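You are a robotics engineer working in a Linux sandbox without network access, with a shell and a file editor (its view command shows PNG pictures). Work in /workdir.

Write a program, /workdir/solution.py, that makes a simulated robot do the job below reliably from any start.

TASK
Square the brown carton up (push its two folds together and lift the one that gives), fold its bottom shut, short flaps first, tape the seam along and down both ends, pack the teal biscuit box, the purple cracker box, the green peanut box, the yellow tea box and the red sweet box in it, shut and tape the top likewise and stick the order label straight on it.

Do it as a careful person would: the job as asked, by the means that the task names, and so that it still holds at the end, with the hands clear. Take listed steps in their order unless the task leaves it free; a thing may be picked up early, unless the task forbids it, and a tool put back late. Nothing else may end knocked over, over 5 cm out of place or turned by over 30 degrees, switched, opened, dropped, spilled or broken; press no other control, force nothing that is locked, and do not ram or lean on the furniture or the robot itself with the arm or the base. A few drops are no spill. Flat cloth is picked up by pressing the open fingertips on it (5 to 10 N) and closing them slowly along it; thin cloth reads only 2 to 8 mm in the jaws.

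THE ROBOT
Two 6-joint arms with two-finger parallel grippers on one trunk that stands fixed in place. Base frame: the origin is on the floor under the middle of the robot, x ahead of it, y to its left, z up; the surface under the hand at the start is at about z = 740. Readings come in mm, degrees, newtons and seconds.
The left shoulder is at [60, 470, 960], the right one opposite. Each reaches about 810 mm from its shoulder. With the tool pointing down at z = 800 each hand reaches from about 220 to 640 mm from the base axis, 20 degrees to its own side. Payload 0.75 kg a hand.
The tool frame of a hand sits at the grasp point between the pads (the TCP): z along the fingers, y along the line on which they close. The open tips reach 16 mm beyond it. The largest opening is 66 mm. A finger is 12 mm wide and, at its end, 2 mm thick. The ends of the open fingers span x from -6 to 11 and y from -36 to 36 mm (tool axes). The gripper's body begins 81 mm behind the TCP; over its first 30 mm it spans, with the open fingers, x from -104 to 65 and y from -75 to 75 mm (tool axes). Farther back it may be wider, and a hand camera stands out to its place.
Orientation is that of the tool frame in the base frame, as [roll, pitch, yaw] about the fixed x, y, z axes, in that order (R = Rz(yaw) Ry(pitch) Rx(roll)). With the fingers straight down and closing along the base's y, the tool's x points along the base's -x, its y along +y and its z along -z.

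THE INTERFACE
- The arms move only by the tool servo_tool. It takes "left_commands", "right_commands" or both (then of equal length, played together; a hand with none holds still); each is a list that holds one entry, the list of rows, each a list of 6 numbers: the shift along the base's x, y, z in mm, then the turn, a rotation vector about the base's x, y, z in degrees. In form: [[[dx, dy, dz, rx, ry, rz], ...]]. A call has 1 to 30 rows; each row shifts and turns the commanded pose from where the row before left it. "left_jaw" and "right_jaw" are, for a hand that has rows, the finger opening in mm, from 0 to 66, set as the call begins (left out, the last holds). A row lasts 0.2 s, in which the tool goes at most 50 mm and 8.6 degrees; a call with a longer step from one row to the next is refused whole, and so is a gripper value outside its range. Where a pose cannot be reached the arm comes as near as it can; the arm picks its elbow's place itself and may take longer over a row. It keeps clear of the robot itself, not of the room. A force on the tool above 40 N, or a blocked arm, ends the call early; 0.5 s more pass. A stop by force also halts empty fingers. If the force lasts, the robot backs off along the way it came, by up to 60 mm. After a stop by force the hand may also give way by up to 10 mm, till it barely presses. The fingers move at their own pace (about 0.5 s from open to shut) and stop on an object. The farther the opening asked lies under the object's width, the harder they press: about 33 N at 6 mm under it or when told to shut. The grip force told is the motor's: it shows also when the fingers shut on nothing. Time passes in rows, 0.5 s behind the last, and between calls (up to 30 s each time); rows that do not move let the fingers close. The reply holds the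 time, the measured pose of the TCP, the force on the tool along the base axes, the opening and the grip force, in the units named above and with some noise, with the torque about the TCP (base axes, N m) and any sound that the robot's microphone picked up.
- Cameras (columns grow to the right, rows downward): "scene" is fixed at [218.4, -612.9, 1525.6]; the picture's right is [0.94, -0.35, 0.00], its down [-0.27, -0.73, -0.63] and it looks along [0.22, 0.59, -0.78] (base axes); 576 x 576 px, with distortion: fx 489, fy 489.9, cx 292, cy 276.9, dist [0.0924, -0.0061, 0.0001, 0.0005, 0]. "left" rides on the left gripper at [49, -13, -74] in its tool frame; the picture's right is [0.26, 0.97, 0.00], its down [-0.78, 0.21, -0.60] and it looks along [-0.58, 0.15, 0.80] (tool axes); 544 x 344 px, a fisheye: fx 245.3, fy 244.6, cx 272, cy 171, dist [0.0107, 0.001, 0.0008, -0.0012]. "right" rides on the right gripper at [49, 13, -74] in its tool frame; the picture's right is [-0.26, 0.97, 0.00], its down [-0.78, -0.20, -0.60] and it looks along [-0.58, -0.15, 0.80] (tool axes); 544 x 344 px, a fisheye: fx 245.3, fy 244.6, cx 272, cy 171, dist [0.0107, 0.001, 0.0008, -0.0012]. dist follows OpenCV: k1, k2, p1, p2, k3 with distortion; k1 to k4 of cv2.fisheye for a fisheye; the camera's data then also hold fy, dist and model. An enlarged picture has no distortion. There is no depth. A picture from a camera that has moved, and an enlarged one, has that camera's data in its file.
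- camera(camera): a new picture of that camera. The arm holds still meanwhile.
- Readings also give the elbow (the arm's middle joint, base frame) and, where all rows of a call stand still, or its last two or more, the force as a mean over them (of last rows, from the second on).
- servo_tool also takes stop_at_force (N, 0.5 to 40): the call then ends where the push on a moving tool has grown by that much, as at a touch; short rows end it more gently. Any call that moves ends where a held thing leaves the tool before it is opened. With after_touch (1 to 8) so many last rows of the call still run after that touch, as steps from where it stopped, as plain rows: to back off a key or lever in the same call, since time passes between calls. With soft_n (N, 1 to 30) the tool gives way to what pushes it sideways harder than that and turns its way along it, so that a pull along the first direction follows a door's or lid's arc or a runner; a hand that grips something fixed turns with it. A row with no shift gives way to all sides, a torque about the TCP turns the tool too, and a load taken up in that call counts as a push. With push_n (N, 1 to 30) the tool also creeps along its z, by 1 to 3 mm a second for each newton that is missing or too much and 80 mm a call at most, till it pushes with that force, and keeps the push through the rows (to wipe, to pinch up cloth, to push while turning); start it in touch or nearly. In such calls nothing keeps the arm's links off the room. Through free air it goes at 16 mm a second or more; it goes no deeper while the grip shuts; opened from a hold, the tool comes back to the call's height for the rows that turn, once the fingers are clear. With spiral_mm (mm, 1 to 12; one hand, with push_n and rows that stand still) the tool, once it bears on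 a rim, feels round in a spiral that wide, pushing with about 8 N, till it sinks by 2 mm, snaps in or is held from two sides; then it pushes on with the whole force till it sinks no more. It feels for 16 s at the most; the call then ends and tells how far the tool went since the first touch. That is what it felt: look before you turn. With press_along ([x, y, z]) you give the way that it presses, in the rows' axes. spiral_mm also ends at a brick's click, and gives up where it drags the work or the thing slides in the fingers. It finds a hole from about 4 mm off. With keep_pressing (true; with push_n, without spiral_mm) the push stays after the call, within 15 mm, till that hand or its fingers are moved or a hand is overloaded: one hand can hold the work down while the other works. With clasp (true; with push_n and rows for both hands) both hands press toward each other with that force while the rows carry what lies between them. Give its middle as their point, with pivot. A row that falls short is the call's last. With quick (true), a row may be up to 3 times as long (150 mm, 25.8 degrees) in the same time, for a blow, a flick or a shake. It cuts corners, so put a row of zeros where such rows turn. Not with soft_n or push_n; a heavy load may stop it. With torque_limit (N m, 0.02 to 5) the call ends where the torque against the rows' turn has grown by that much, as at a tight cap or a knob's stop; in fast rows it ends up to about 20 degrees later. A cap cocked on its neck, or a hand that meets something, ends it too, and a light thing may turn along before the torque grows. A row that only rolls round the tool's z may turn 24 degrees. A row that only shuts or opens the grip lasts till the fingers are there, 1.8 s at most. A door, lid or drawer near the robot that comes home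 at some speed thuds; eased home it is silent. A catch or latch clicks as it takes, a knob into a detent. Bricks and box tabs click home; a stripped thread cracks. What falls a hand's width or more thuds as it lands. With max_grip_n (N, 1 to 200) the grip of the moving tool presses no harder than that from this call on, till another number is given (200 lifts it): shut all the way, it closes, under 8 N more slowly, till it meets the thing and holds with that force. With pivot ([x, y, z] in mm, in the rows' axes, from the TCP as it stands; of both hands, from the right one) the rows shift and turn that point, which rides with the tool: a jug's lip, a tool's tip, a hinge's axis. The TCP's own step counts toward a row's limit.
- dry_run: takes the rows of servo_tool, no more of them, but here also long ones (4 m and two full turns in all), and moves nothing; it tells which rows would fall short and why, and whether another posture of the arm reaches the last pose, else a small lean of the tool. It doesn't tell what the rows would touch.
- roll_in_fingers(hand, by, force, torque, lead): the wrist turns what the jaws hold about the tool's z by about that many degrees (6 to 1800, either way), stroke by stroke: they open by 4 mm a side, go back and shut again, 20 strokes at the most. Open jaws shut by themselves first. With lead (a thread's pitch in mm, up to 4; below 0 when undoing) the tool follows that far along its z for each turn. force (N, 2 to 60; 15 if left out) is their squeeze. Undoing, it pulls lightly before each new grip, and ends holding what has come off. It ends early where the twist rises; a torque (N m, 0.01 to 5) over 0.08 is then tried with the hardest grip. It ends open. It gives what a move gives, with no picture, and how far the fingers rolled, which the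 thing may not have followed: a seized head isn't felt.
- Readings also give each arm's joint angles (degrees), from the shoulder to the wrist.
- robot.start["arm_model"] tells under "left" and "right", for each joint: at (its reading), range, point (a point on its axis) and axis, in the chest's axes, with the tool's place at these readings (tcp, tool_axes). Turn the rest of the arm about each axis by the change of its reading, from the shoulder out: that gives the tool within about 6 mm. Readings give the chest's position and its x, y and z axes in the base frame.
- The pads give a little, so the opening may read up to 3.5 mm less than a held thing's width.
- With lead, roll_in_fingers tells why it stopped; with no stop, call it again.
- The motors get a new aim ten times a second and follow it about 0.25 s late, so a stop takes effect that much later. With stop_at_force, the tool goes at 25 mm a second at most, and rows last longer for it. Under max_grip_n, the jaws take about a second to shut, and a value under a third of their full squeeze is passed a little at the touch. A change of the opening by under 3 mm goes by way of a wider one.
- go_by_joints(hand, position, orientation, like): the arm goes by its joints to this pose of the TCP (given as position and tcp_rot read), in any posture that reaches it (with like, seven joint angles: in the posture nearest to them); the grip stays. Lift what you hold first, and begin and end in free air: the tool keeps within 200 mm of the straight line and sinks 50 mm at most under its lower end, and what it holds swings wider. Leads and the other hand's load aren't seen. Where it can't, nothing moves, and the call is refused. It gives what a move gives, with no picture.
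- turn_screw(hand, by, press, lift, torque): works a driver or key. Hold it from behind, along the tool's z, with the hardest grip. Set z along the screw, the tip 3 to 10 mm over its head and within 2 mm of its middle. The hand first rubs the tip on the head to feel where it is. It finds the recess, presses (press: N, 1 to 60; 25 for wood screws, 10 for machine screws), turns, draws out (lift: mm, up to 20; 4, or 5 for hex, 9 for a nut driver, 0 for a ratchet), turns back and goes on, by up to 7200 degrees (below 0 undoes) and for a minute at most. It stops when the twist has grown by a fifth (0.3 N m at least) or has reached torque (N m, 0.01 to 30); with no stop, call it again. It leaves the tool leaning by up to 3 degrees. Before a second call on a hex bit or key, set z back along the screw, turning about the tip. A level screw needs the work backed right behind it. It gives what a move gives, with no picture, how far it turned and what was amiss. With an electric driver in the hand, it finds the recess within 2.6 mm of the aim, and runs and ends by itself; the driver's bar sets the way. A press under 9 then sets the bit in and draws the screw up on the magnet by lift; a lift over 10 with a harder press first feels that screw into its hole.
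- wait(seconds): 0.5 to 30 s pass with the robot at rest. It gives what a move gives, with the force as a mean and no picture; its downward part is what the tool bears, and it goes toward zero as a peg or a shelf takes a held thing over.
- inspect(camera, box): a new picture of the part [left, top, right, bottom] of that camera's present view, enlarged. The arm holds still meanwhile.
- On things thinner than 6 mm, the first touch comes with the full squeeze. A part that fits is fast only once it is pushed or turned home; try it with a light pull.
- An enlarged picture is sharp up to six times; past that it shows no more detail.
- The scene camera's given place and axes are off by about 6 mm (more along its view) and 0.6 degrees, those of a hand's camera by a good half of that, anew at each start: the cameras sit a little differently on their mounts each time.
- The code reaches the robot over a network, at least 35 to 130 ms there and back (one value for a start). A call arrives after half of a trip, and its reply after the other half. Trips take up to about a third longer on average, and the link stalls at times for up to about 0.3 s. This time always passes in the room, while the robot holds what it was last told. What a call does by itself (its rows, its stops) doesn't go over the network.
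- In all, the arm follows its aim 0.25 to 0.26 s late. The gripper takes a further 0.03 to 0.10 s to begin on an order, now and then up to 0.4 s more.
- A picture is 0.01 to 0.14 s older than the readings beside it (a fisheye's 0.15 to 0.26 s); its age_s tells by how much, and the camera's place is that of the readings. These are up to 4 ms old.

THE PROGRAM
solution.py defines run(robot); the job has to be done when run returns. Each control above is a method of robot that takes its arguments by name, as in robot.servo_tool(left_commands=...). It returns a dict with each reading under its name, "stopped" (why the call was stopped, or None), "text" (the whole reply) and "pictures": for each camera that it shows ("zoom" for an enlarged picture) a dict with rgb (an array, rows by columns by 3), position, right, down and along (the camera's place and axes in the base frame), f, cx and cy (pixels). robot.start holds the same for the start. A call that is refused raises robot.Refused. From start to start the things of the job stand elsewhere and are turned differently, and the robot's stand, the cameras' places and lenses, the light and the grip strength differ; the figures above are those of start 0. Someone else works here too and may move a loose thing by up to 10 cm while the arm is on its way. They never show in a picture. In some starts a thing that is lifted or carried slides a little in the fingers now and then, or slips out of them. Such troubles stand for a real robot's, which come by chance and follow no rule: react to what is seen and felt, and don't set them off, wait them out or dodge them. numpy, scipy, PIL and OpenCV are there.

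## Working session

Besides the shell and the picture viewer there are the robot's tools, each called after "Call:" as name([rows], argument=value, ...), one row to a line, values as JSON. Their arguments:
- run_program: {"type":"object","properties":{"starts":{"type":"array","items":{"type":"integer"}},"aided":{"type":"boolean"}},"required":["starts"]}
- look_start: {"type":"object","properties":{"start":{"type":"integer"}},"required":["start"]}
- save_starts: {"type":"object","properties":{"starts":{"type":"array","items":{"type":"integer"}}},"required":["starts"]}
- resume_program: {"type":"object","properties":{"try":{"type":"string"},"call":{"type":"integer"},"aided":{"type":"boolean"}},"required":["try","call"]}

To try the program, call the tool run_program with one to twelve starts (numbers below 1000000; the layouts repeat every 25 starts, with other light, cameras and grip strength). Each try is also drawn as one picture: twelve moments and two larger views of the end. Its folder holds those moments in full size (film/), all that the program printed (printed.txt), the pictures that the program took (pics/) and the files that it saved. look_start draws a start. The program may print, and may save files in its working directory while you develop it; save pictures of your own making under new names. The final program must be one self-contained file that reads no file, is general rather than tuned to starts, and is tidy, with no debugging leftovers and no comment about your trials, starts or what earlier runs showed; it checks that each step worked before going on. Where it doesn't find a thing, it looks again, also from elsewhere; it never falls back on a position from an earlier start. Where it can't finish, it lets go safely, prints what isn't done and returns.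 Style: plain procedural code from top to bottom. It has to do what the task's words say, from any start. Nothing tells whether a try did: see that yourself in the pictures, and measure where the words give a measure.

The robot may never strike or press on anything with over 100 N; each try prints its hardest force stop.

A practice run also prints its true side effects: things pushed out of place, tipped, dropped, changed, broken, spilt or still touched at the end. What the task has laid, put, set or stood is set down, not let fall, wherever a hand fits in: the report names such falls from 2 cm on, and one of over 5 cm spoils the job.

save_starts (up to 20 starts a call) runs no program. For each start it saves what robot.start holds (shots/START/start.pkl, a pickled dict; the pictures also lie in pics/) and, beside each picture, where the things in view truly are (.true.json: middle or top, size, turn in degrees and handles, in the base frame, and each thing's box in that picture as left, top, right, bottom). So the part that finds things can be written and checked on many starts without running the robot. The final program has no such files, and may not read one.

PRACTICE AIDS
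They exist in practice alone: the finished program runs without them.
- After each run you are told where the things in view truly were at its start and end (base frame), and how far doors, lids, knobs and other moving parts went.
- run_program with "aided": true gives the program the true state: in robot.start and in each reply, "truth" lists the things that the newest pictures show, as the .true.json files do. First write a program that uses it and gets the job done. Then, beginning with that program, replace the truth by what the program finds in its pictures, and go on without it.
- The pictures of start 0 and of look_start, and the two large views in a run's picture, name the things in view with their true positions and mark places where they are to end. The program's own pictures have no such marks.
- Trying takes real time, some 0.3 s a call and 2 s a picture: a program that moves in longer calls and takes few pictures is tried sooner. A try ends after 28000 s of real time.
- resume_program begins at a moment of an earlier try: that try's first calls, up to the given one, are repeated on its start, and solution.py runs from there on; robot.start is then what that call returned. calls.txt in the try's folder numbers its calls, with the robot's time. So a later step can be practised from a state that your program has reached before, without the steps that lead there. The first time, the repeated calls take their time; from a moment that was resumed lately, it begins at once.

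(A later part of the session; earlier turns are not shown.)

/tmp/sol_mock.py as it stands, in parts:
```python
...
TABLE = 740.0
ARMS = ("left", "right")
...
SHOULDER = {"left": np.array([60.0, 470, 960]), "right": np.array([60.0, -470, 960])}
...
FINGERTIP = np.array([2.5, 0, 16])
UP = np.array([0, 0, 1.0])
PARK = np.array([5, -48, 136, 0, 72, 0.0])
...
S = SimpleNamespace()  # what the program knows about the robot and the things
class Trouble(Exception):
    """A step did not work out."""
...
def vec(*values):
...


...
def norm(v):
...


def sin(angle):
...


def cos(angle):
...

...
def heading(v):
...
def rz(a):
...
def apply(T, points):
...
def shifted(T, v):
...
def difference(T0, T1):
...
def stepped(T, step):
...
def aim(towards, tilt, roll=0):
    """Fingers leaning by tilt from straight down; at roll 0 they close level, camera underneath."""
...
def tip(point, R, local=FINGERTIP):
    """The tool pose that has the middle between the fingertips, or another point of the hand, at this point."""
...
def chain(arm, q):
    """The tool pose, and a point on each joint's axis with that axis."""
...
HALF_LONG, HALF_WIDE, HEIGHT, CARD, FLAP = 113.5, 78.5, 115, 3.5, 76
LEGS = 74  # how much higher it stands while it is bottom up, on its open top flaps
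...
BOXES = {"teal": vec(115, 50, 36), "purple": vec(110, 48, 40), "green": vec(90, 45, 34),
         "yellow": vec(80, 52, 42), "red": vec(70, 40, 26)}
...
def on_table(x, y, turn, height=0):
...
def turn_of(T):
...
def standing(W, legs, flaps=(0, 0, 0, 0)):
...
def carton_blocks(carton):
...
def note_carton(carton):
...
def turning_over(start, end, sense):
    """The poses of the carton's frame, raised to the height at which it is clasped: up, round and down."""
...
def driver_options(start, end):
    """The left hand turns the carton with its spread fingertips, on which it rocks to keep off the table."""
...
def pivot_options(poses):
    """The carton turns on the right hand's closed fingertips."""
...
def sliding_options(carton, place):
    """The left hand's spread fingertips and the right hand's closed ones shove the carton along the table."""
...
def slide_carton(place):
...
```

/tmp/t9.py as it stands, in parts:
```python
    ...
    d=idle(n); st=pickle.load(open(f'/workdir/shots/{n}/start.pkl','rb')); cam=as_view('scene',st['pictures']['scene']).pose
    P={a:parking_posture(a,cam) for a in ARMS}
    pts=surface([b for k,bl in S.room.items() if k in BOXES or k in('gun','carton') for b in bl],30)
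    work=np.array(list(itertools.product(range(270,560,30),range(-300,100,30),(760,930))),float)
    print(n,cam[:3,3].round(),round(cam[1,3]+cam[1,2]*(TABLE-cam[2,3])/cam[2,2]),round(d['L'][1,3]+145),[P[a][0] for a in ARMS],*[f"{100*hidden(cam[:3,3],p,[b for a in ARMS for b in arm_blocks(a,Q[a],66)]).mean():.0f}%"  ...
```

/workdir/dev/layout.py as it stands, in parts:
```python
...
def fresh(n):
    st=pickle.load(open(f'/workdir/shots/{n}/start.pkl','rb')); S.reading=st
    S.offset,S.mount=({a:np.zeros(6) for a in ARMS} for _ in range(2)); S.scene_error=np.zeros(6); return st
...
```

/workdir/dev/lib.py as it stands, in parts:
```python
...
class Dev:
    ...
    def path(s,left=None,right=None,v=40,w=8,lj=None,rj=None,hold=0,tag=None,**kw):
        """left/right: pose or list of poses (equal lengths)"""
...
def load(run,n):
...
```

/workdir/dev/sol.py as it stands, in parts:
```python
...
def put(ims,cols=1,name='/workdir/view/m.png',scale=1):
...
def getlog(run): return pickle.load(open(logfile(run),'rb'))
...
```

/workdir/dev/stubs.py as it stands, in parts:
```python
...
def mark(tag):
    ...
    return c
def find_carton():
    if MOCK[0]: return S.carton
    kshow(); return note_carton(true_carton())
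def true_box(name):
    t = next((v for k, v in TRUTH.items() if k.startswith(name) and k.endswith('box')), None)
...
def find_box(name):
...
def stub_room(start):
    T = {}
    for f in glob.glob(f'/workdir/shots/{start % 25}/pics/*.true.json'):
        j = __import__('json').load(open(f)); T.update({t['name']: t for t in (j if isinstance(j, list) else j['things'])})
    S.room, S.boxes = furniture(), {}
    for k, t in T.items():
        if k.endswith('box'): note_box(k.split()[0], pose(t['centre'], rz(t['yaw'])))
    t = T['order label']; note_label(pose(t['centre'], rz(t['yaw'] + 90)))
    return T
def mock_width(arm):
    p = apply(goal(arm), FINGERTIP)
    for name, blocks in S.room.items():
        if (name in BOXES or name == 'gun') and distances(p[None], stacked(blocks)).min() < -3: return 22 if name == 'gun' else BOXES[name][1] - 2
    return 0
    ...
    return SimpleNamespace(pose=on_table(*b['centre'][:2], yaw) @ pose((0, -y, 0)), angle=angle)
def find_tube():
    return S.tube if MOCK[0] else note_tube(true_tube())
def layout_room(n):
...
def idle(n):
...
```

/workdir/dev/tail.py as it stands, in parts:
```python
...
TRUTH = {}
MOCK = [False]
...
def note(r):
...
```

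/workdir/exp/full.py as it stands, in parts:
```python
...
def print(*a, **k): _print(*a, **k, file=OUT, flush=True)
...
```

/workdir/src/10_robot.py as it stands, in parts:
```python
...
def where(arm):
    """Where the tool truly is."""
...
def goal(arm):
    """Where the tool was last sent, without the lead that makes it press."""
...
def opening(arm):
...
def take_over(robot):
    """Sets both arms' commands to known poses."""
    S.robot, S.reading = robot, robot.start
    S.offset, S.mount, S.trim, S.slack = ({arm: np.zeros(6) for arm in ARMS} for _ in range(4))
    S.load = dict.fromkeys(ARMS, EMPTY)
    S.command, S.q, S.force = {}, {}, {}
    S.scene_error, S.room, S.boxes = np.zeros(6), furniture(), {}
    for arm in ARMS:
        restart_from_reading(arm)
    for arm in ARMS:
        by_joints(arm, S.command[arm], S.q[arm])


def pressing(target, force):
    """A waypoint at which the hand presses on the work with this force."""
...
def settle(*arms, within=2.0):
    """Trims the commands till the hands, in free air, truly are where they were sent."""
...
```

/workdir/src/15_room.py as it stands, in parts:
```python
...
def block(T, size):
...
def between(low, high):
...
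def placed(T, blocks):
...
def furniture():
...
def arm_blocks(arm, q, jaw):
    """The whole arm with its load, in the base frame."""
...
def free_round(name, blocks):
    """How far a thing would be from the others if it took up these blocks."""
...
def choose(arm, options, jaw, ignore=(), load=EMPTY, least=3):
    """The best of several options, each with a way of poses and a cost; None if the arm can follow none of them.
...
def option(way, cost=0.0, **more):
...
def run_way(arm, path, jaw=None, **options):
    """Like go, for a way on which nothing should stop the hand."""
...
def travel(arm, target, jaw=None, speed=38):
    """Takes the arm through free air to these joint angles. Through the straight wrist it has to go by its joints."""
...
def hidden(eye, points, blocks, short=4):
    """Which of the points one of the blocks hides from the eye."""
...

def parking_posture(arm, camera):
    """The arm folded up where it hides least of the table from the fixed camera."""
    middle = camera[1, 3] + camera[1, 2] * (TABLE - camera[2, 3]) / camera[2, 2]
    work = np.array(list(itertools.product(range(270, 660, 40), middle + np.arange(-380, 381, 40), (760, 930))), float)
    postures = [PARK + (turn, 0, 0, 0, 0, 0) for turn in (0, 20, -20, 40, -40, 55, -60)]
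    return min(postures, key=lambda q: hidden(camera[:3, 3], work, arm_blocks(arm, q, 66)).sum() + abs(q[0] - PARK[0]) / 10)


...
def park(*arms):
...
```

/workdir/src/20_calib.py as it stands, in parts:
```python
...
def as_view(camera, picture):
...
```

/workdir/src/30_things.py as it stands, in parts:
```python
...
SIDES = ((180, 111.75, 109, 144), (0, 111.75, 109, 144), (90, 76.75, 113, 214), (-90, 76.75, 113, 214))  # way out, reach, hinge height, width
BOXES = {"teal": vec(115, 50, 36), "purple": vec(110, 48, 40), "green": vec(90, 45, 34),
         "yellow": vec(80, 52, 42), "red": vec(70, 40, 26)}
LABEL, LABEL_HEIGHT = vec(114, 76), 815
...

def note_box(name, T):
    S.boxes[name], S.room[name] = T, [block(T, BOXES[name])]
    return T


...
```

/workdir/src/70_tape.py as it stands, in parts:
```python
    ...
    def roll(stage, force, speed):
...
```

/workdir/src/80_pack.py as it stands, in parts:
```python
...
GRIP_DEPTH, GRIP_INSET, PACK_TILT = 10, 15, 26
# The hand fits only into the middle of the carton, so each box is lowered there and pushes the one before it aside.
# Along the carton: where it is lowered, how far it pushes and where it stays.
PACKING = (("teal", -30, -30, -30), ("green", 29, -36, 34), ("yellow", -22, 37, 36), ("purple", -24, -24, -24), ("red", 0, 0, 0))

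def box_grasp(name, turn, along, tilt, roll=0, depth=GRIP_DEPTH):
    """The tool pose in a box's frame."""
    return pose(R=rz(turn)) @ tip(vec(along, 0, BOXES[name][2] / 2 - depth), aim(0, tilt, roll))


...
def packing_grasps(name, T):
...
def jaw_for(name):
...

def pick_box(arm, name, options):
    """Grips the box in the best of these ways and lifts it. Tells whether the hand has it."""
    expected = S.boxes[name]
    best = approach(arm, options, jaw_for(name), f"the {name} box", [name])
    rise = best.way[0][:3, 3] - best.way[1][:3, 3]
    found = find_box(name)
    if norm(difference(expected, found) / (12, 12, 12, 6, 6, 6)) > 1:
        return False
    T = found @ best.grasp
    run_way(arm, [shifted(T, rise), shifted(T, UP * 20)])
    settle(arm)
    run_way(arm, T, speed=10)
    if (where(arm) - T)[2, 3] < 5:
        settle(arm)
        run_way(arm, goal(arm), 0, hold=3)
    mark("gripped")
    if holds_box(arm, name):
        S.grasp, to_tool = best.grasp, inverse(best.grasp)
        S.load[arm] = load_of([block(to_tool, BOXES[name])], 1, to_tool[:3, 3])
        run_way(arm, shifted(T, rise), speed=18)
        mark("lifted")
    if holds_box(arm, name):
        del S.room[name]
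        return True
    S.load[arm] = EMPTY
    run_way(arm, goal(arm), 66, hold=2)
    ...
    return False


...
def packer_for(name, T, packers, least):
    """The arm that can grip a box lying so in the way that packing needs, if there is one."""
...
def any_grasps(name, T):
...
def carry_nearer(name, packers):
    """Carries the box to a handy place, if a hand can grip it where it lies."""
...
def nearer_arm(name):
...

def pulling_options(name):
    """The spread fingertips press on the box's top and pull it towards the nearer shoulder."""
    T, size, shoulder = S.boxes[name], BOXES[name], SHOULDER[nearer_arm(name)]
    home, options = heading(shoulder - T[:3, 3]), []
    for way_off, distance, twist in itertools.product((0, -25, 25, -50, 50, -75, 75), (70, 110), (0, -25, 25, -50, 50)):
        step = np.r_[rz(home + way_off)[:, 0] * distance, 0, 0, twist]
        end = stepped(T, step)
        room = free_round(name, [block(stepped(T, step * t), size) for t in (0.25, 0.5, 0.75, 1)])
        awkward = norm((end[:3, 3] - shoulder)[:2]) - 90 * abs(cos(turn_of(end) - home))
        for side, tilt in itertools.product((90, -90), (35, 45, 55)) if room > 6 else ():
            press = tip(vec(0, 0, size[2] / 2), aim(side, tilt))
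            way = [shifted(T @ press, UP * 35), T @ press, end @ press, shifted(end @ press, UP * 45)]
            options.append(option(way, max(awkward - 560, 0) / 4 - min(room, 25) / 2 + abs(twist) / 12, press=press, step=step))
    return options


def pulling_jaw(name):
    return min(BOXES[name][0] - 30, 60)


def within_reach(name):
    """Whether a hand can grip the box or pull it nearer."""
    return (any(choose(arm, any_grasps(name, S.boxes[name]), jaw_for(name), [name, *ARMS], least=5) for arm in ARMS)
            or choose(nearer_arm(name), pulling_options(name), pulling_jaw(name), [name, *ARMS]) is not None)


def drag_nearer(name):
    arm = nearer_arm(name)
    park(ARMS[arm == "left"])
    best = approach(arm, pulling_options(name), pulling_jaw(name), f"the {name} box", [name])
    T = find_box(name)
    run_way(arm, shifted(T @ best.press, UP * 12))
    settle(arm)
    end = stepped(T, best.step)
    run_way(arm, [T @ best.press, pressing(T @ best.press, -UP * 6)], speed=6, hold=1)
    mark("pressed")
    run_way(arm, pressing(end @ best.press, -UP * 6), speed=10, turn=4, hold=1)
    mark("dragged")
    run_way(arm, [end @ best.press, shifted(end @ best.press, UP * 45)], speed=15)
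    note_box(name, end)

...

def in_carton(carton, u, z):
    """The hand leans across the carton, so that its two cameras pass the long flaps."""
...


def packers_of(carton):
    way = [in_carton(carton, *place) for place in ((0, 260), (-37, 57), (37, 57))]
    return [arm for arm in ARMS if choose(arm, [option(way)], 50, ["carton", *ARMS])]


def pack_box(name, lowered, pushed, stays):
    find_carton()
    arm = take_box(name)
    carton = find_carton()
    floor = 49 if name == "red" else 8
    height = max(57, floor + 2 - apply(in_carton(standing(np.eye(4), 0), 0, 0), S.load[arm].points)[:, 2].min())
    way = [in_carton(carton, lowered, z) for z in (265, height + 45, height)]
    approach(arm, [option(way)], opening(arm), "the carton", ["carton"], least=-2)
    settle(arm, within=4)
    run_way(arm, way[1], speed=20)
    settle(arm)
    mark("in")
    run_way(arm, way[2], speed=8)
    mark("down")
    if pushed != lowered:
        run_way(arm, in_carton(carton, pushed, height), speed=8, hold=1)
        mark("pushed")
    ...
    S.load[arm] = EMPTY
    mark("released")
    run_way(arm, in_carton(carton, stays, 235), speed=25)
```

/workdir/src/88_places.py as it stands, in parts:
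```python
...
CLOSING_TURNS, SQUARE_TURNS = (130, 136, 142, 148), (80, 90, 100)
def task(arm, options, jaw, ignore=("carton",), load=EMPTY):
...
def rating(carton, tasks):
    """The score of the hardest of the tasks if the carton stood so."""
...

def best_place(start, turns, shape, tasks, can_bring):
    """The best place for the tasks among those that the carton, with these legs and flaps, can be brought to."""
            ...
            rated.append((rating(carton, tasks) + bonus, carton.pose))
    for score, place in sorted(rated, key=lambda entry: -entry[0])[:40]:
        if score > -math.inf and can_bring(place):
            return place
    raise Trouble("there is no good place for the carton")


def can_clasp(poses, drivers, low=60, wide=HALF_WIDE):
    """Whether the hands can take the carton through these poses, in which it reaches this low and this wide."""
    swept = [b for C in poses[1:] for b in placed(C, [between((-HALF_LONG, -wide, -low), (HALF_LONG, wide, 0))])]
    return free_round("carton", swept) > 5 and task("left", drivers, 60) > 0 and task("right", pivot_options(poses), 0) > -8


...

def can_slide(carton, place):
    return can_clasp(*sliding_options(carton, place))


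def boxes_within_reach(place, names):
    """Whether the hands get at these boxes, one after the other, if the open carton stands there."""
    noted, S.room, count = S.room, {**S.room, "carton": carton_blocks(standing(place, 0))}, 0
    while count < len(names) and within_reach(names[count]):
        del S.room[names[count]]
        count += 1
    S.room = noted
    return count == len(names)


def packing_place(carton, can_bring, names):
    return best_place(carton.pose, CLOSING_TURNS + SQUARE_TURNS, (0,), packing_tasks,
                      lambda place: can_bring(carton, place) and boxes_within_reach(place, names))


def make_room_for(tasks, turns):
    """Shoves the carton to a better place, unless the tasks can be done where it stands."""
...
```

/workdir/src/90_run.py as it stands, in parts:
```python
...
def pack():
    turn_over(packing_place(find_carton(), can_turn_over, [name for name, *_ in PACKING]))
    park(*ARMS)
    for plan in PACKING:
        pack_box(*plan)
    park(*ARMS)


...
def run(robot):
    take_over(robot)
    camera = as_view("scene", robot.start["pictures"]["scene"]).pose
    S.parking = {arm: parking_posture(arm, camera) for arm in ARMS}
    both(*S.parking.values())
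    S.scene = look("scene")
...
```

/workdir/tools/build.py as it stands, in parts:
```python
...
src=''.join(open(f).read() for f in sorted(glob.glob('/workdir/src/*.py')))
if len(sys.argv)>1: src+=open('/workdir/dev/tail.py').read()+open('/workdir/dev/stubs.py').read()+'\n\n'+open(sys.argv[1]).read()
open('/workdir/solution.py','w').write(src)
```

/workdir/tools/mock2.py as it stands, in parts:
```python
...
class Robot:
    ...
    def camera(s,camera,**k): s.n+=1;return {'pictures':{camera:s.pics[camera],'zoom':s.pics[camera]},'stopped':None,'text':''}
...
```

```bash
cd /workdir && python3 - <<'E'
def sub(f,a,b,n=1):
    s=open(f).read(); assert a in s,(f,a); open(f,'w').write(s.replace(a,b) if n==0 else s.replace(a,b,n))
sub('src/15_room.py','''def parking_posture(arm, camera):
    """The arm folded up where it hides least of the table from the fixed camera."""
    middle = camera[1, 3] + camera[1, 2] * (TABLE - camera[2, 3]) / camera[2, 2]
    work = np.array(list(itertools.product(range(270, 660, 40), middle + np.arange(-380, 381, 40), (760, 930))), float)
    postures = [PARK + (turn, 0, 0, 0, 0, 0) for turn in (0, 20, -20, 40, -40, 55, -60)]
    return min(postures, key=lambda q: hidden(camera[:3, 3], work, arm_blocks(arm, q, 66)).sum() + abs(q[0] - PARK[0]) / 10)
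''','''def choose_parking(eye, middle):
    """Each arm is to fold up where it hides least of the table round this y from the fixed camera."""
    work = np.array(list(itertools.product(range(270, 660, 40), middle + np.arange(-420, 341, 40), (760, 930))), float)
    postures = [PARK + (turn, 0, 0, 0, 0, 0) for turn in (0, 20, -20, 40, -40, 55, -60, 70, 85)]
    S.parking = {arm: min(postures, key=lambda q: hidden(eye, work, arm_blocks(arm, q, 66)).sum() + abs(q[0] - PARK[0]) / 10)
                 for arm in ARMS}
''')
sub('src/90_run.py','''    camera = as_view("scene", robot.start["pictures"]["scene"]).pose
    S.parking = {arm: parking_posture(arm, camera) for arm in ARMS}
''','''    choose_parking(vec(*robot.start["pictures"]["scene"]["position"]), -70)
''')
sub('/tmp/t9.py',"P={a:parking_posture(a,cam) for a in ARMS}","choose_parking(cam[:3,3],d['L'][1,3]+145); P=S.parking")
sub('/tmp/t9.py',"[P[a][0] for a in ARMS]","[int(P[a][0]) for a in ARMS]")
E
timeout 100 python3 /tmp/t9.py | awk '$NF!="0%"'
cat > /tmp/t10.py <<'E'
import sys; sys.path.insert(0,'/workdir/dev')
from sol import *
import re
for n in map(int,sys.argv[1:]):
    d=idle(n); t=time.time()
    m=re.findall(r'-> \[ *(-?[\d.]+) +(-?[\d.]+)\] (-?\d+)',open(f'/tmp/mm{n}').read())
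    c=note_carton(standing(on_table(*map(float,m[0])),LEGS,[90]*4)); start=c.pose
    rated=[]
    for x, y, turn in itertools.product((375, 395, 415, 435), range(-270, 131, 20), CLOSING_TURNS + SQUARE_TURNS):
        carton = standing(on_table(x, y, turn), 0)
        room = free_round("carton", carton_blocks(carton))
        if room > 15 and y < S.leftmost - 60:
            bonus = min(room, 45) / 4 - norm((carton.pose - start)[:3, 3]) / 70 - abs(x - 410) / 12
            rated.append((rating(carton, packing_tasks) + bonus, carton.pose))
    print(n,m[0],len(rated),sum(r[0]>-1e9 for r in rated),round(time.time()-t))
    for score,place in sorted(rated,key=lambda e:-e[0])[:40:4]:
        poses=turning_over(start,place,0)[:-2]
        swept = [b for C in poses[1:] for b in placed(C, [between((-HALF_LONG, -105, -125), (HALF_LONG, 105, 0))])]
        print('   ',place[:2,3],round(turn_of(place)),round(score) if score>-1e9 else score,'free',round(free_round('carton',swept)),'L',task("left", driver_options(start,place), 60),'R',task("right", pivot_options(poses), 0),boxes_within_reach(place,[k for k,*_ in PACKING]))
E
(timeout 550 python3 /tmp/t10.py 10 14 15 21 > /tmp/o1 2>&1 &  timeout 550 python3 /tmp/t10.py 3 4 8 > /tmp/o2 2>&1; wait); cat /tmp/o1 /tmp/o2 | sed -E 's/(\.[0-9])[0-9]+/\1/g'
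```

```text
[ 244.6 -453.8 1028.1]
0 [ 218. -613. 1526.] -22 -116 [5, 60] 0% 0% 13% 9%
1 [ 246. -825. 1382.] -105 -228 [5, 45] 0% 0% 0% 13%
3 [   43. -1153.  1591.] -77 -163 [5, 75] 0% 0% 9% 34%
5 [ 258. -602. 1482.] 118 -34 [5, 45] 0% 0% 9% 9%
6 [ 139. -565. 1533.] 39 -172 [5, 75] 0% 0% 18% 7%
7 [ 239. -607. 1448.] 97 -77 [5, -35] 0% 0% 10% 12%
8 [ 247. -652. 1422.] 121 -46 [5, -35] 0% 0% 19% 19%
9 [ 342. -579. 1405.] 211 19 [5, 25] 0% 0% 0% 1%
10 [ 291. -570. 1420.] 177 37 [5, -15] 0% 0% 3% 6%
15 [ 140. -817. 1349.] -7 -209 [5, 75] 0% 0% 15% 47%
16 [  19.  967. 1502.] -90 11 [90, 5] 3% 0% 53% 66%
17 [ 248. -801. 1381.] 40 -83 [5, 45] 0% 0% 5% 12%
18 [ 255. -579. 1568.] 10 -153 [5, 45] 1% 0% 7% 2%
19 [ 238. -620. 1552.] 5 15 [5, -35] 0% 0% 5% 8%
20 [ 254.  703. 1334.] -31 -50 [45, 5] 0% 0% 21% 32%
21 [  34. 1001. 1510.] 9 0 [90, 5] 0% 0% 47% 61%
24 [ 199. -683. 1392.] 38 39 [5, 60] 1% 0% 33% 36%
10 ('395.', '-90.', '148') 292 252 21
    [375. -10.] 80 67 free 5 L 15.3 R 18.2 False
    [375.  30.] 130 67 free 5 L -inf R 20.7 False
    [395.  10.] 100 59 free 5 L 20.3 R 20.7 False
    [375.  30.] 80 57 free 5 L 13.4 R 18.2 False
    [375.  50.] 130 56 free 4 L -inf R 20.7 False
    [395.  70.] 142 55 free 4 L -inf R -inf False
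    [375.  90.] 148 53 free 4 L -inf R -inf False
    [375.  90.] 136 51 free 4 L -inf R 20.7 False
    [415.  30.] 80 49 free 5 L 16.7 R 18.2 False
    [415.  30.] 100 47 free 5 L 11.8 R 20.7 False
14 ('395.', '-130.', '148') 291 282 27
    [375. -10.] 90 44 free 10 L 11.3 R 21.5 False
    [ 395. -110.] 136 35 free 10 L -inf R 21.5 True
    [395. -70.] 148 34 free 10 L -inf R 15.2 True
    [ 375. -170.] 142 33 free -5 L -inf R 21.5 True
    [ 375. -150.] 136 33 free 1 L -inf R 21.5 True
    [ 375. -170.] 136 33 free -2 L -inf R 21.5 True
    [ 375. -110.] 142 33 free 10 L -inf R 21.5 True
    [375. -70.] 148 33 free 10 L -inf R 15.2 True
    [ 395. -150.] 136 32 free 1 L -inf R 21.5 True
    [ 395. -190.] 148 31 free -10 L -inf R 19.8 True
15 ('415.', '-130.', '148') 179 179 21
    [ 415. -130.] 148 34 free 10 L -inf R 19.9 True
    [ 395. -130.] 148 33 free 10 L -inf R 19.9 True
    [ 395. -110.] 148 33 free 4 L -inf R 18.6 True
    [ 375. -130.] 136 31 free 4 L -inf R 20.7 True
    [ 375. -150.] 136 31 free 9 L -inf R 20.7 True
    [ 375. -110.] 142 31 free 4 L -inf R 20.7 True
    [ 375. -170.] 142 31 free 10 L -inf R 20.7 True
    [ 435. -130.] 148 30 free 10 L 9.8 R 19.9 False
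    [375. -90.] 142 29 free 4 L -inf R 20.7 True
    [ 395. -170.] 142 29 free 10 L -inf R 20.7 False
21 ('395.', '-90.', '148') 271 233 20
    [375. -10.] 80 57 free 19 L 15.2 R 18.2 False
    [415.  10.] 80 49 free 19 L 15.7 R 18.2 False
    [395.  10.] 90 49 free 19 L 15.0 R 20.7 False
    [435.  30.] 80 47 free 19 L 12.2 R 18.2 False
    [375.  30.] 100 47 free 19 L 8.4 R 20.7 False
    [395.  30.] 80 38 free 19 L 13.5 R 18.2 False
    [435.  50.] 100 36 free 19 L 11.5 R 20.7 False
    [395. -90.] 142 35 free 16 L -inf R 20.7 True
    [395. -70.] 148 35 free 19 L -inf R 15.1 True
    [415. -30.] 148 34 free 19 L -inf R -inf True
3 ('395.', '-230.', '136') 114 114 15
    [ 395. -230.] 142 43 free 15 L 15.9 R 21.4 False
    [ 395. -250.] 136 41 free 5 L 16.5 R 22.8 False
    [ 375. -270.] 130 38 free 1 L 16.5 R 22.8 False
    [ 415. -250.] 136 37 free 5 L 21.2 R 22.8 False
    [ 375. -210.] 148 34 free 15 L 14.2 R 18.3 False
    [ 415. -230.] 136 32 free 15 L 21.4 R 22.8 False
    [ 415. -250.] 130 31 free 3 L 24.1 R 22.8 False
    [ 415. -230.] 90 31 free 10 L 19.2 R 22.8 False
    [ 415. -250.] 100 30 free 9 L 16.6 R 22.8 False
    [ 415. -270.] 90 30 free 9 L 11.3 R 22.8 False
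4 ('395.', '-50.', '148') 280 236 15
    [375. -10.] 80 68 free 5 L 24.2 R 14.5 True
    [375.  30.] 130 67 free 5 L -inf R 16.4 True
    [415.  30.] 100 60 free 5 L 15.2 R 16.4 True
    [415.  50.] 100 59 free 5 L 14.2 R 16.4 True
    [415.  70.] 136 59 free 5 L -inf R 16.4 True
    [415.  70.] 100 59 free 5 L 14.1 R 16.4 True
    [395.  30.] 100 59 free 5 L 12.5 R 16.4 True
    [395.  50.] 90 59 free 5 L 15.0 R 16.4 True
    [395.  70.] 100 58 free 5 L 11.3 R 16.4 True
    [435.  50.] 80 58 free 5 L 17.9 R 14.5 True
8 ('395.', '-110.', '142') 294 282 33
    [375. -10.] 80 57 free 14 L 17.0 R 22.0 False
    [375.  10.] 100 45 free 14 L 7.8 R 22.7 False
    [395.  10.] 80 35 free 14 L 21.7 R 22.0 False
    [ 395. -110.] 136 31 free 14 L -inf R 22.7 False
    [ 395. -130.] 142 31 free 14 L -inf R 22.7 False
    [ 395. -150.] 148 31 free 9 L -inf R 21.4 False
    [ 395. -170.] 148 30 free -2 L -inf R 21.1 False
    [ 395. -170.] 130 30 free 8 L 20.1 R 22.7 False
    [375.  30.] 80 29 free 14 L 20.2 R 21.5 False
    [375. -90.] 142 29 free 14 L -inf R 22.7 False
```

```bash
cd /workdir && cat > /tmp/t11.py <<'E'
import sys; sys.path.insert(0,'/workdir/dev')
from sol import *
import re
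def kind(name):
    if packer_for(name,S.boxes[name],ARMS,10): return 'P'
    g=[arm for arm in ARMS if choose(arm, any_grasps(name, S.boxes[name]), jaw_for(name), [name, *ARMS], least=5)]
    if g: return 'g'
    return 'd' if choose(nearer_arm(name), pulling_options(name), pulling_jaw(name), [name, *ARMS]) else 'X'
for n in map(int,sys.argv[1:]):
    d=idle(n); t=time.time()
    m=re.findall(r'-> \[ *(-?[\d.]+) +(-?[\d.]+)\] (-?\d+)',open(f'/tmp/mm{n}').read())
    a={k:kind(k) for k in BOXES}
    note_carton(standing(on_table(*map(float,m[0])),LEGS,[90]*4)); b={k:kind(k) for k in BOXES}
    del S.room['carton']; c={k:kind(k) for k in BOXES}
    print(n,m[0],' '.join(f"{k[0]}{S.boxes[k][:2,3].round().astype(int)}{a[k]}{b[k]}{c[k]}" for k in BOXES),flush=True)
E
(timeout 550 python3 /tmp/t11.py $(seq 0 12) > /tmp/o1 2>&1 &  timeout 550 python3 /tmp/t11.py $(seq 13 24) > /tmp/o2 2>&1; wait); cat /tmp/o1 /tmp/o2; grep -h -B12 -A3 'Traceback' /tmp/mm16 | cut -c1-150;  grep  '==' /tmp/mm20 | tail -22
```

```text
0 ('415.', '-110.', '142') t[352 155]PPP p[529 162]PPP g[664 102]ggg y[ 649 -109]gXg r[580 -25]XXd
1 ('415.', '-230.', '136') t[369 -20]PPP p[334  86]PPP g[510 -49]PPP y[ 657 -172]dXd r[533  33]ggg
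2 ('395.', '-90.', '148') t[359 225]PPP p[319 326]PPP g[509 253]PPP y[667 123]ddd r[606 313]PPP
3 ('395.', '-230.', '136') t[356 -28]PgP p[362  61]PPP g[ 672 -112]XXX y[564 -43]ggg r[552  37]ddd
4 ('395.', '-50.', '148') t[359 275]PPP p[364 355]PPP g[639 344]PPP y[481 369]PPP r[689 211]ggg
5 ('415.', '-90.', '148') t[389 160]PPP p[345 254]PPP g[648  76]ddd y[648 248]ddd r[528 206]PPP
6 ('415.', '-150.', '136') t[393  70]PPP p[328 170]PPP g[627 -53]dXd y[592 155]PPP r[543  64]PPP
7 ('415.', '-90.', '142') t[335 173]PPP p[362 275]PPP g[498 191]PPP y[671 126]ggg r[597 271]PPP
8 ('395.', '-110.', '142') t[464 193]PPP p[323 226]PPP g[581  68]ddd y[635 245]PPP r[586 -61]dXd
9 ('395.', '-50.', '148') t[353 225]PPP p[343 319]PPP g[630 161]ddd y[490 261]PPP r[606 283]PPP
10 ('395.', '-90.', '148') t[469 217]PPP p[397 302]PPP g[693 186]ddd y[591 227]PPP r[668 325]PPP
11 ('375.', '-170.', '130') t[579  72]ggg p[319  36]PPP g[425 104]PPP y[612 -44]dXd r[ 576 -176]PXP
12 ('415.', '-130.', '136') t[362 116]PPP p[422 207]PPP g[627 143]ggg y[529 117]PPP r[556 -36]ggg
13 ('415.', '-190.', '130') t[435  18]PPP p[403 111]PPP g[631  95]ddd y[ 668 -180]ddd r[536  52]ggg
14 ('395.', '-130.', '148') t[354 167]PPP p[379 253]PPP g[602  85]ggg y[520 167]PPP r[653 234]ggg
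15 ('415.', '-130.', '148') t[457  67]PPP p[316 122]PPP g[ 604 -235]ggg y[613 -31]ggg r[563  96]PPP
16 ('395.', '-130.', '148') t[328 166]PPP p[336 263]PPP g[578  98]ddd y[555 230]PPP r[694 200]ggg
17 ('415.', '-130.', '148') t[351  69]PgP p[324 168]PPP g[540  26]gdg y[672 147]ddd r[564 116]ddd
18 ('415.', '-110.', '142') t[491  66]PPP p[349 131]PPP g[ 626 -112]dXd y[490 165]PPP r[650 136]ddd
19 ('415.', '-130.', '148') t[411 126]PPP p[399 203]PPP g[538 171]PPP y[681 170]ddd r[621  71]ggg
20 ('415.', '-90.', '142') t[365 171]PPP p[330 254]PPP g[532 234]PPP y[677 227]ggg r[600  54]ddd
21 ('395.', '-90.', '148') t[359 225]PPP p[364 305]PPP g[668 220]ddd y[504 305]PPP r[667 115]ggg
22 ('395.', '-50.', '148') t[378 231]PPP p[378 304]PPP g[512 245]PPP y[625 290]PPP r[668 145]ggg
23 ('415.', '-130.', '136') t[359  75]PPP p[364 155]PPP g[ 628 -102]gXg y[481 104]PPP r[574  81]PPP
24 ('395.', '-50.', '148') t[341 154]PPP p[356 260]PPP g[518 176]PPP y[475 263]PPP r[567  47]gdg
   call 112 left: carton 7
   call 113 left: teal 8 carton 7
   call 114 left: teal 8 carton 7
   call 115 left: table 0 teal -17
== put_box ['left', 'teal'] call 115 t 307.6
   call 118 left: table -1
   call 119 left: table -1
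== pick_box ['left', 'teal'] call 120 t 315.2
   call 123 left: teal 8
   call 124 left: teal 8
   call 125 left: table 0 teal -17
    0: no path; reachable nyy
Traceback (most recent call last):
  File "/tmp/sol_mock.py", line 2131, in guarded
    try: f(*a); _print('done', S.reading['time_s'], 'cpu', round(time.process_time()))
         ~^^^^
== best_place [] call 34 t 69.8
== stand_up [] call 34 t 69.8
== fold_short_flap [0] call 43 t 94.8
== fold_short_flap [1] call 51 t 121.2
== fold_long_flap [2] call 59 t 146.2
== fold_long_flap [3] call 64 t 162.2
== hold_flaps [] call 67 t 171.4
== fetch_gun [] call 71 t 180.4
== tape_seam [] call 76 t 191.2
== put_gun_back [] call 96 t 250.0
== best_place [] call 104 t 273.4
== turn_over [] call 104 t 273.4
== pack_box ['teal', -30, -30, -30] call 113 t 312.0
== drag_nearer ['teal'] call 113 t 312.0
== drag_nearer ['teal'] call 118 t 322.2
== drag_nearer ['teal'] call 123 t 333.0
== drag_nearer ['teal'] call 129 t 346.8
== drag_nearer ['teal'] call 134 t 353.8
== drag_nearer ['teal'] call 139 t 361.6
== drag_nearer ['teal'] call 144 t 368.6
== drag_nearer ['teal'] call 149 t 375.6
== drag_nearer ['teal'] call 154 t 382.4
```

```bash
cd /workdir && cat > /tmp/t8.py <<'E'
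import sys; sys.path.insert(0,'/workdir/dev')
from sol import *
st,log=getlog('077_start6')
for n in range(268,300):
    name,kw,r,s=log[n]; vars(S).update(s); note(r); t=TRUTH.get('green peanut box')
    if t and name=='servo_tool': print(n+1,t['centre'],t['yaw'],t['tilt'],apply(where('right'),FINGERTIP).round(),apply(goal('right'),FINGERTIP).round(),where('right')[:3,2].round(2),opening('right'))
E
timeout 200 python3 /tmp/t8.py
```

```text
269 [627.0, -53.0, 757.0] 126.0 0 [627. -52. 810.] [627. -53. 809.] [ 0.6  0.4 -0.7] 60.5
272 [627.0, -53.0, 757.0] 126.0 0 [627. -51. 787.] [627. -53. 786.] [ 0.6  0.4 -0.7] 60.5
273 [627.0, -53.0, 757.0] 126.0 0 [628. -53. 786.] [627. -53. 786.] [ 0.6  0.4 -0.7] 60.5
274 [628.0, -52.0, 757.0] 126.0 0 [629. -53. 776.] [627. -53. 774.] [ 0.6  0.4 -0.7] 60.5
275 [600.0, -72.0, 762.0] 114.0 90 [ 535. -123.  762.] [ 538. -118.  774.] [ 0.7  0.1 -0.7] 60.5
276 [600.0, -72.0, 762.0] 114.0 90 [ 537. -121.  815.] [ 538. -118.  819.] [ 0.7  0.1 -0.7] 60.5
279 [600.0, -72.0, 762.0] 114.0 90 [602. -74. 815.] [600. -72. 814.] [ 0.5  0.2 -0.8] 60.5
282 [600.0, -72.0, 762.0] 114.0 90 [602. -74. 794.] [600. -72. 791.] [ 0.5  0.2 -0.8] 60.5
283 [600.0, -72.0, 762.0] 114.0 90 [599. -71. 789.] [600. -72. 791.] [ 0.5  0.2 -0.8] 60.5
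284 [600.0, -72.0, 762.0] 114.0 90 [601. -73. 789.] [600. -72. 791.] [ 0.5  0.2 -0.8] 60.5
285 [602.0, -71.0, 762.0] 115.0 90 [604. -71. 786.] [600. -72. 779.] [ 0.5  0.2 -0.8] 60.5
286 [580.0, -85.0, 757.0] 115.0 180 [ 507. -142.  768.] [ 511. -137.  779.] [ 0.5  0.2 -0.8] 60.5
287 [580.0, -85.0, 757.0] 115.0 180 [ 512. -137.  824.] [ 511. -137.  824.] [ 0.5  0.2 -0.8] 60.5
290 [580.0, -85.0, 757.0] 115.0 180 [581. -86. 811.] [580. -85. 809.] [ 0.5  0.2 -0.8] 60.5
293 [580.0, -85.0, 757.0] 115.0 180 [583. -84. 790.] [580. -85. 786.] [ 0.5  0.2 -0.8] 60.5
294 [580.0, -85.0, 757.0] 115.0 180 [580. -85. 785.] [580. -85. 786.] [ 0.5  0.2 -0.8] 60.5
295 [580.0, -85.0, 757.0] 115.0 180 [581. -85. 775.] [580. -85. 774.] [ 0.5  0.2 -0.8] 60.1
296 [524.0, -126.0, 757.0] 115.0 180 [ 525. -126.  775.] [ 524. -127.  774.] [ 0.5  0.2 -0.8] 60.5
```

```bash
cd /workdir && python3 - <<'E'
def sub(f,a,b,n=1):
    s=open(f).read(); assert a in s,(f,a); open(f,'w').write(s.replace(a,b) if n==0 else s.replace(a,b,n))
f='src/80_pack.py'
sub(f,'BOXES[name]','S.sizes[name]',0)
s=open(f).read()
a=s.index('# The hand fits only'); b=s.index('\n\ndef box_grasp')
s=s[:a]+s[b:]
a=s.index('def pulling_options'); b=s.index('def in_carton')
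s=s[:a]+'''def pulling_options(name):
    """The spread fingertips pull the box by its top towards the nearer shoulder. Pressed near its far edge, it does not roll."""
    T, size, shoulder = S.boxes[name], S.sizes[name], SHOULDER[nearer_arm(name)]
    home, options = heading(shoulder - T[:3, 3]), []
    side = -90 * np.sign((shoulder - T[:3, 3]) @ T[:3, 1])
    for way_off, distance, twist in itertools.product((0, -25, 25, -50, 50, -75, 75), (45, 75, 110), (0, -25, 25, -50, 50)):
        step = np.r_[rz(home + way_off)[:, 0] * distance, 0, 0, twist]
        end = stepped(T, step)
        room = free_round(name, [block(stepped(T, step * t), size) for t in (0.25, 0.5, 0.75, 1)])
        awkward = norm((end[:3, 3] - shoulder)[:2]) - 90 * abs(cos(turn_of(end) - home))
        for beyond, tilt in itertools.product((size[1] / 2 - 5, 8, -6), (35, 45, 55)) if room > 6 else ():
            press = tip(vec(0, beyond * sin(side), size[2] / 2), aim(side, tilt))
            way = [shifted(T @ press, UP * 35), T @ press, end @ press, shifted(end @ press, UP * 45)]
            cost = max(awkward - 560, 0) / 4 - min(room, 25) / 2 + abs(twist) / 12 - beyond
            options.append(option(way, cost, press=press, step=step))
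    return options


def best_pull(name):
    """The best way to pull a box that lies far out, if there is one."""
    arm = nearer_arm(name)
    if norm((S.boxes[name][:3, 3] - SHOULDER[arm])[:2]) > 540:
        return choose(arm, pulling_options(name), min(S.sizes[name][0] - 30, 60), [name, *ARMS])


def within_reach(name):
    """Whether a hand can grip the box or pull it nearer."""
    return any(choose(arm, any_grasps(name, S.boxes[name]), jaw_for(name), [name, *ARMS], least=5) for arm in ARMS) or best_pull(name)


def pull_nearer(name):
    """Pulls the box nearer, if a hand can do that."""
    arm, best = nearer_arm(name), best_pull(name)
    if not best:
        return False
    park(ARMS[arm == "left"])
    expected = S.boxes[name]
    travel(arm, best.first, min(S.sizes[name][0] - 30, 60))
    T = find_box(name)
    if has_moved(expected, T):
        return True
    run_way(arm, shifted(T @ best.press, UP * 12))
    settle(arm)
    end = stepped(T, best.step)
    run_way(arm, [T @ best.press, pressing(T @ best.press, -UP * 6)], speed=6, hold=1)
    mark("pressed")
    run_way(arm, pressing(end @ best.press, -UP * 6), speed=10, turn=4, hold=1)
    mark("dragged")
    run_way(arm, [end @ best.press, shifted(end @ best.press, UP * 45)], speed=15)
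    note_box(name, end)
    find_box(name)
    return True


def take_box():
    """Picks up the next box, after moving boxes or the carton where that is needed. Returns the box's name and the arm."""
    names = [name for name in BOXES if name not in S.packed]
    for _ in range(14):
        packers = packers_of(S.carton)
        for group in (names[:-1], names[-1:]) if packers else ():
            name, arm = next(((name, arm) for name in group if (arm := packer_for(name, S.boxes[name], packers, 10))), (None, None))
            if name:
                park(ARMS[arm == "left"])
                if pick_box(arm, name, packing_grasps(name, S.boxes[name])):
                    return name, arm
                break
            if any(carry_nearer(name, packers) for name in group) or any(map(pull_nearer, group)):
                break
        else:
            park(*ARMS)
            slide_carton(packing_place(S.carton, can_slide))
            park(*ARMS)
            find_carton()
    raise Trouble("no further box could be picked up")


'''+s[b:]
a=s.index('def packers_of'); b=s.index('    floor = ')
s=s[:a]+'''def packers_of(carton):
    way = [in_carton(carton, *place) for place in ((0, 262), (-37, 102), (-37, 57), (37, 57), (37, 102))]
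    return [arm for arm in ARMS if choose(arm, [option(way)], 50, ["carton", *ARMS], least=0)]


def slot(widths):
    """For the last of the boxes with these widths: where along the carton it is lowered, how far it pushes and where it stays.

    The hand fits only into the middle, so each box is lowered there and pushes the one before it aside. The fifth goes on top.
    """
    first, second, third = (widths + [0, 0])[:3]
    right, left = max(-37, first + second / 2 - 108.5), min(37, 108.5 - second - third / 2)
    gaps = [(right - second / 2 + face) / 2 for face in (34 - second / 2, left - 1 - third / 2)]
    return ((-30,) * 3, (29, right, 34), (gaps[0], left, left - 1), (gaps[1],) * 3, (0,) * 3)[len(widths) - 1]


def pack_box():
    name, arm = take_box()
    carton = find_carton()
    lowered, pushed, stays = slot([S.sizes[box][1] for box in S.packed + [name]])
'''+s[b:]
s=s.replace('''    floor = 49 if name == "red" else 8
''','''    floor = 8 + (max(S.sizes[box][2] for box in S.packed[2:]) if len(S.packed) == 4 else 0)
''')
s=s.replace("way = [in_carton(carton, lowered, z) for z in (265, height + 45, height)]","way = [in_carton(carton, u, z) for u, z in ((0, 262), (lowered, height + 45), (lowered, height))]")
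s=s.replace('''    mark("released")
    run_way(arm, in_carton(carton, stays, 235), speed=25)
''','''    S.packed.append(name)
    mark("released")
    run_way(arm, [in_carton(carton, stays, height + 45), in_carton(carton, 0, 235)], speed=25)
''')
s=s.replace('''def pick_box(arm''','''def has_moved(before, now):
    return norm(difference(before, now) / (12, 12, 4, 6, 6, 6)) > 1


def pick_box(arm''')
s=s.replace("if norm(difference(expected, found) / (12, 12, 12, 6, 6, 6)) > 1:","if has_moved(expected, found):")
open(f,'w').write(s)
sub('src/30_things.py','''def note_box(name, T):
    S.boxes[name], S.room[name] = T, [block(T, BOXES[name])]
''','''def note_box(name, T):
    S.boxes[name], S.room[name] = T, [block(T, S.sizes[name])]
''')
sub('src/30_things.py','''BOXES = {"teal": vec(115, 50, 36), "purple": vec(110, 48, 40), "green": vec(90, 45, 34),
         "yellow": vec(80, 52, 42), "red": vec(70, 40, 26)}''','''BOXES = {"teal": vec(115, 50, 36), "green": vec(90, 45, 34), "yellow": vec(80, 52, 42),
         "purple": vec(110, 48, 40), "red": vec(70, 40, 26)}  # in the best order for packing''')
sub('src/10_robot.py',"S.scene_error, S.room, S.boxes = np.zeros(6), furniture(), {}","S.scene_error, S.room = np.zeros(6), furniture()\n    S.boxes, S.sizes, S.packed = {}, dict(BOXES), []")
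f='src/88_places.py'
sub(f,'''    for score, place in sorted(rated, key=lambda entry: -entry[0])[:40]:
        if score > -math.inf and can_bring(place):
            return place
    raise Trouble("there is no good place for the carton")
''','''    ranked = (place for score, place in sorted(rated, key=lambda entry: -entry[0]) if score > -math.inf and can_bring(place))
    best = next(ranked, None)
    if best is None:
        raise Trouble("there is no good place for the carton")
    return next(filter(preferred, itertools.islice(itertools.chain([best], ranked), 25)), best)
''')
sub(f,"def best_place(start, turns, shape, tasks, can_bring):","def best_place(start, turns, shape, tasks, can_bring, preferred=None):")
sub(f,"next(filter(preferred, itertools.islice(itertools.chain([best], ranked), 25)), best)","next(filter(preferred, itertools.islice(itertools.chain([best], ranked), 25)), best) if preferred else best")
sub(f,'swept) > 5 and','swept) > 0 and')
s=open(f).read()
a=s.index('def can_slide'); b=s.index('def make_room_for')
s=s[:a]+'''def can_slide(carton, place):
    return norm(difference(carton.pose, place)) > 15 and can_clasp(*sliding_options(carton, place))


def boxes_within_reach(place):
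    """Whether the hands get at all boxes, one after the other, if the open carton stands there."""
    noted, S.room = S.room, {**S.room, "carton": carton_blocks(standing(place, 0))}
    while name := next((name for name in BOXES if name in S.room and within_reach(name)), None):
        del S.room[name]
    left_over, S.room = BOXES.keys() & S.room.keys(), noted
    return not left_over


def packing_place(carton, can_bring):
    return best_place(carton.pose, CLOSING_TURNS + SQUARE_TURNS, (0,), packing_tasks, functools.partial(can_bring, carton), boxes_within_reach)


'''+s[b:]
open(f,'w').write(s)
sub('src/90_run.py',"can_turn_over, [name for name, *_ in PACKING]))","can_turn_over))")
sub('src/90_run.py','''    for plan in PACKING:
        pack_box(*plan)
''','''    find_carton()
    for _ in BOXES:
        pack_box()
''')
sub('dev/stubs.py',"    S.room, S.boxes = furniture(), {}\n    for k, T in d['boxes']","    S.room, S.boxes, S.sizes, S.packed = furniture(), {}, dict(BOXES), []\n    for k, T in d['boxes']")
sub('exp/full.py','drag_nearer','pull_nearer')
sub('exp/full.py',"def find_tube():\n    if not MOCK[0]: views_of","def find_tube():\n    if not MOCK[0]: views_of")
E
python3 tools/build.py exp/full.py; (nohup tools/mockall.sh 3 4 5 7 8 10 14 15 16 20 21 24 0 1 2 6 9 11 12 13 17 18 19 22 23 >/dev/null 2>&1 &)
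```

```text
(no output)
```

```bash
cd /workdir && cat > /tmp/c1.py <<'E'
import sys; sys.path.insert(0,'/workdir/dev')
from sol import *
ims=[]
for n in range(25):
    st=pickle.load(open(f'/workdir/shots/{n}/start.pkl','rb')); ims.append(st['pictures']['scene']['rgb'])
put(ims,7,scale=0.45)
E
timeout 100 python3 /tmp/c1.py; tail -qn 2 /tmp/mk* | grep -v '^!!' | paste - - | cut -c1-150
```

```text
(no output)
```

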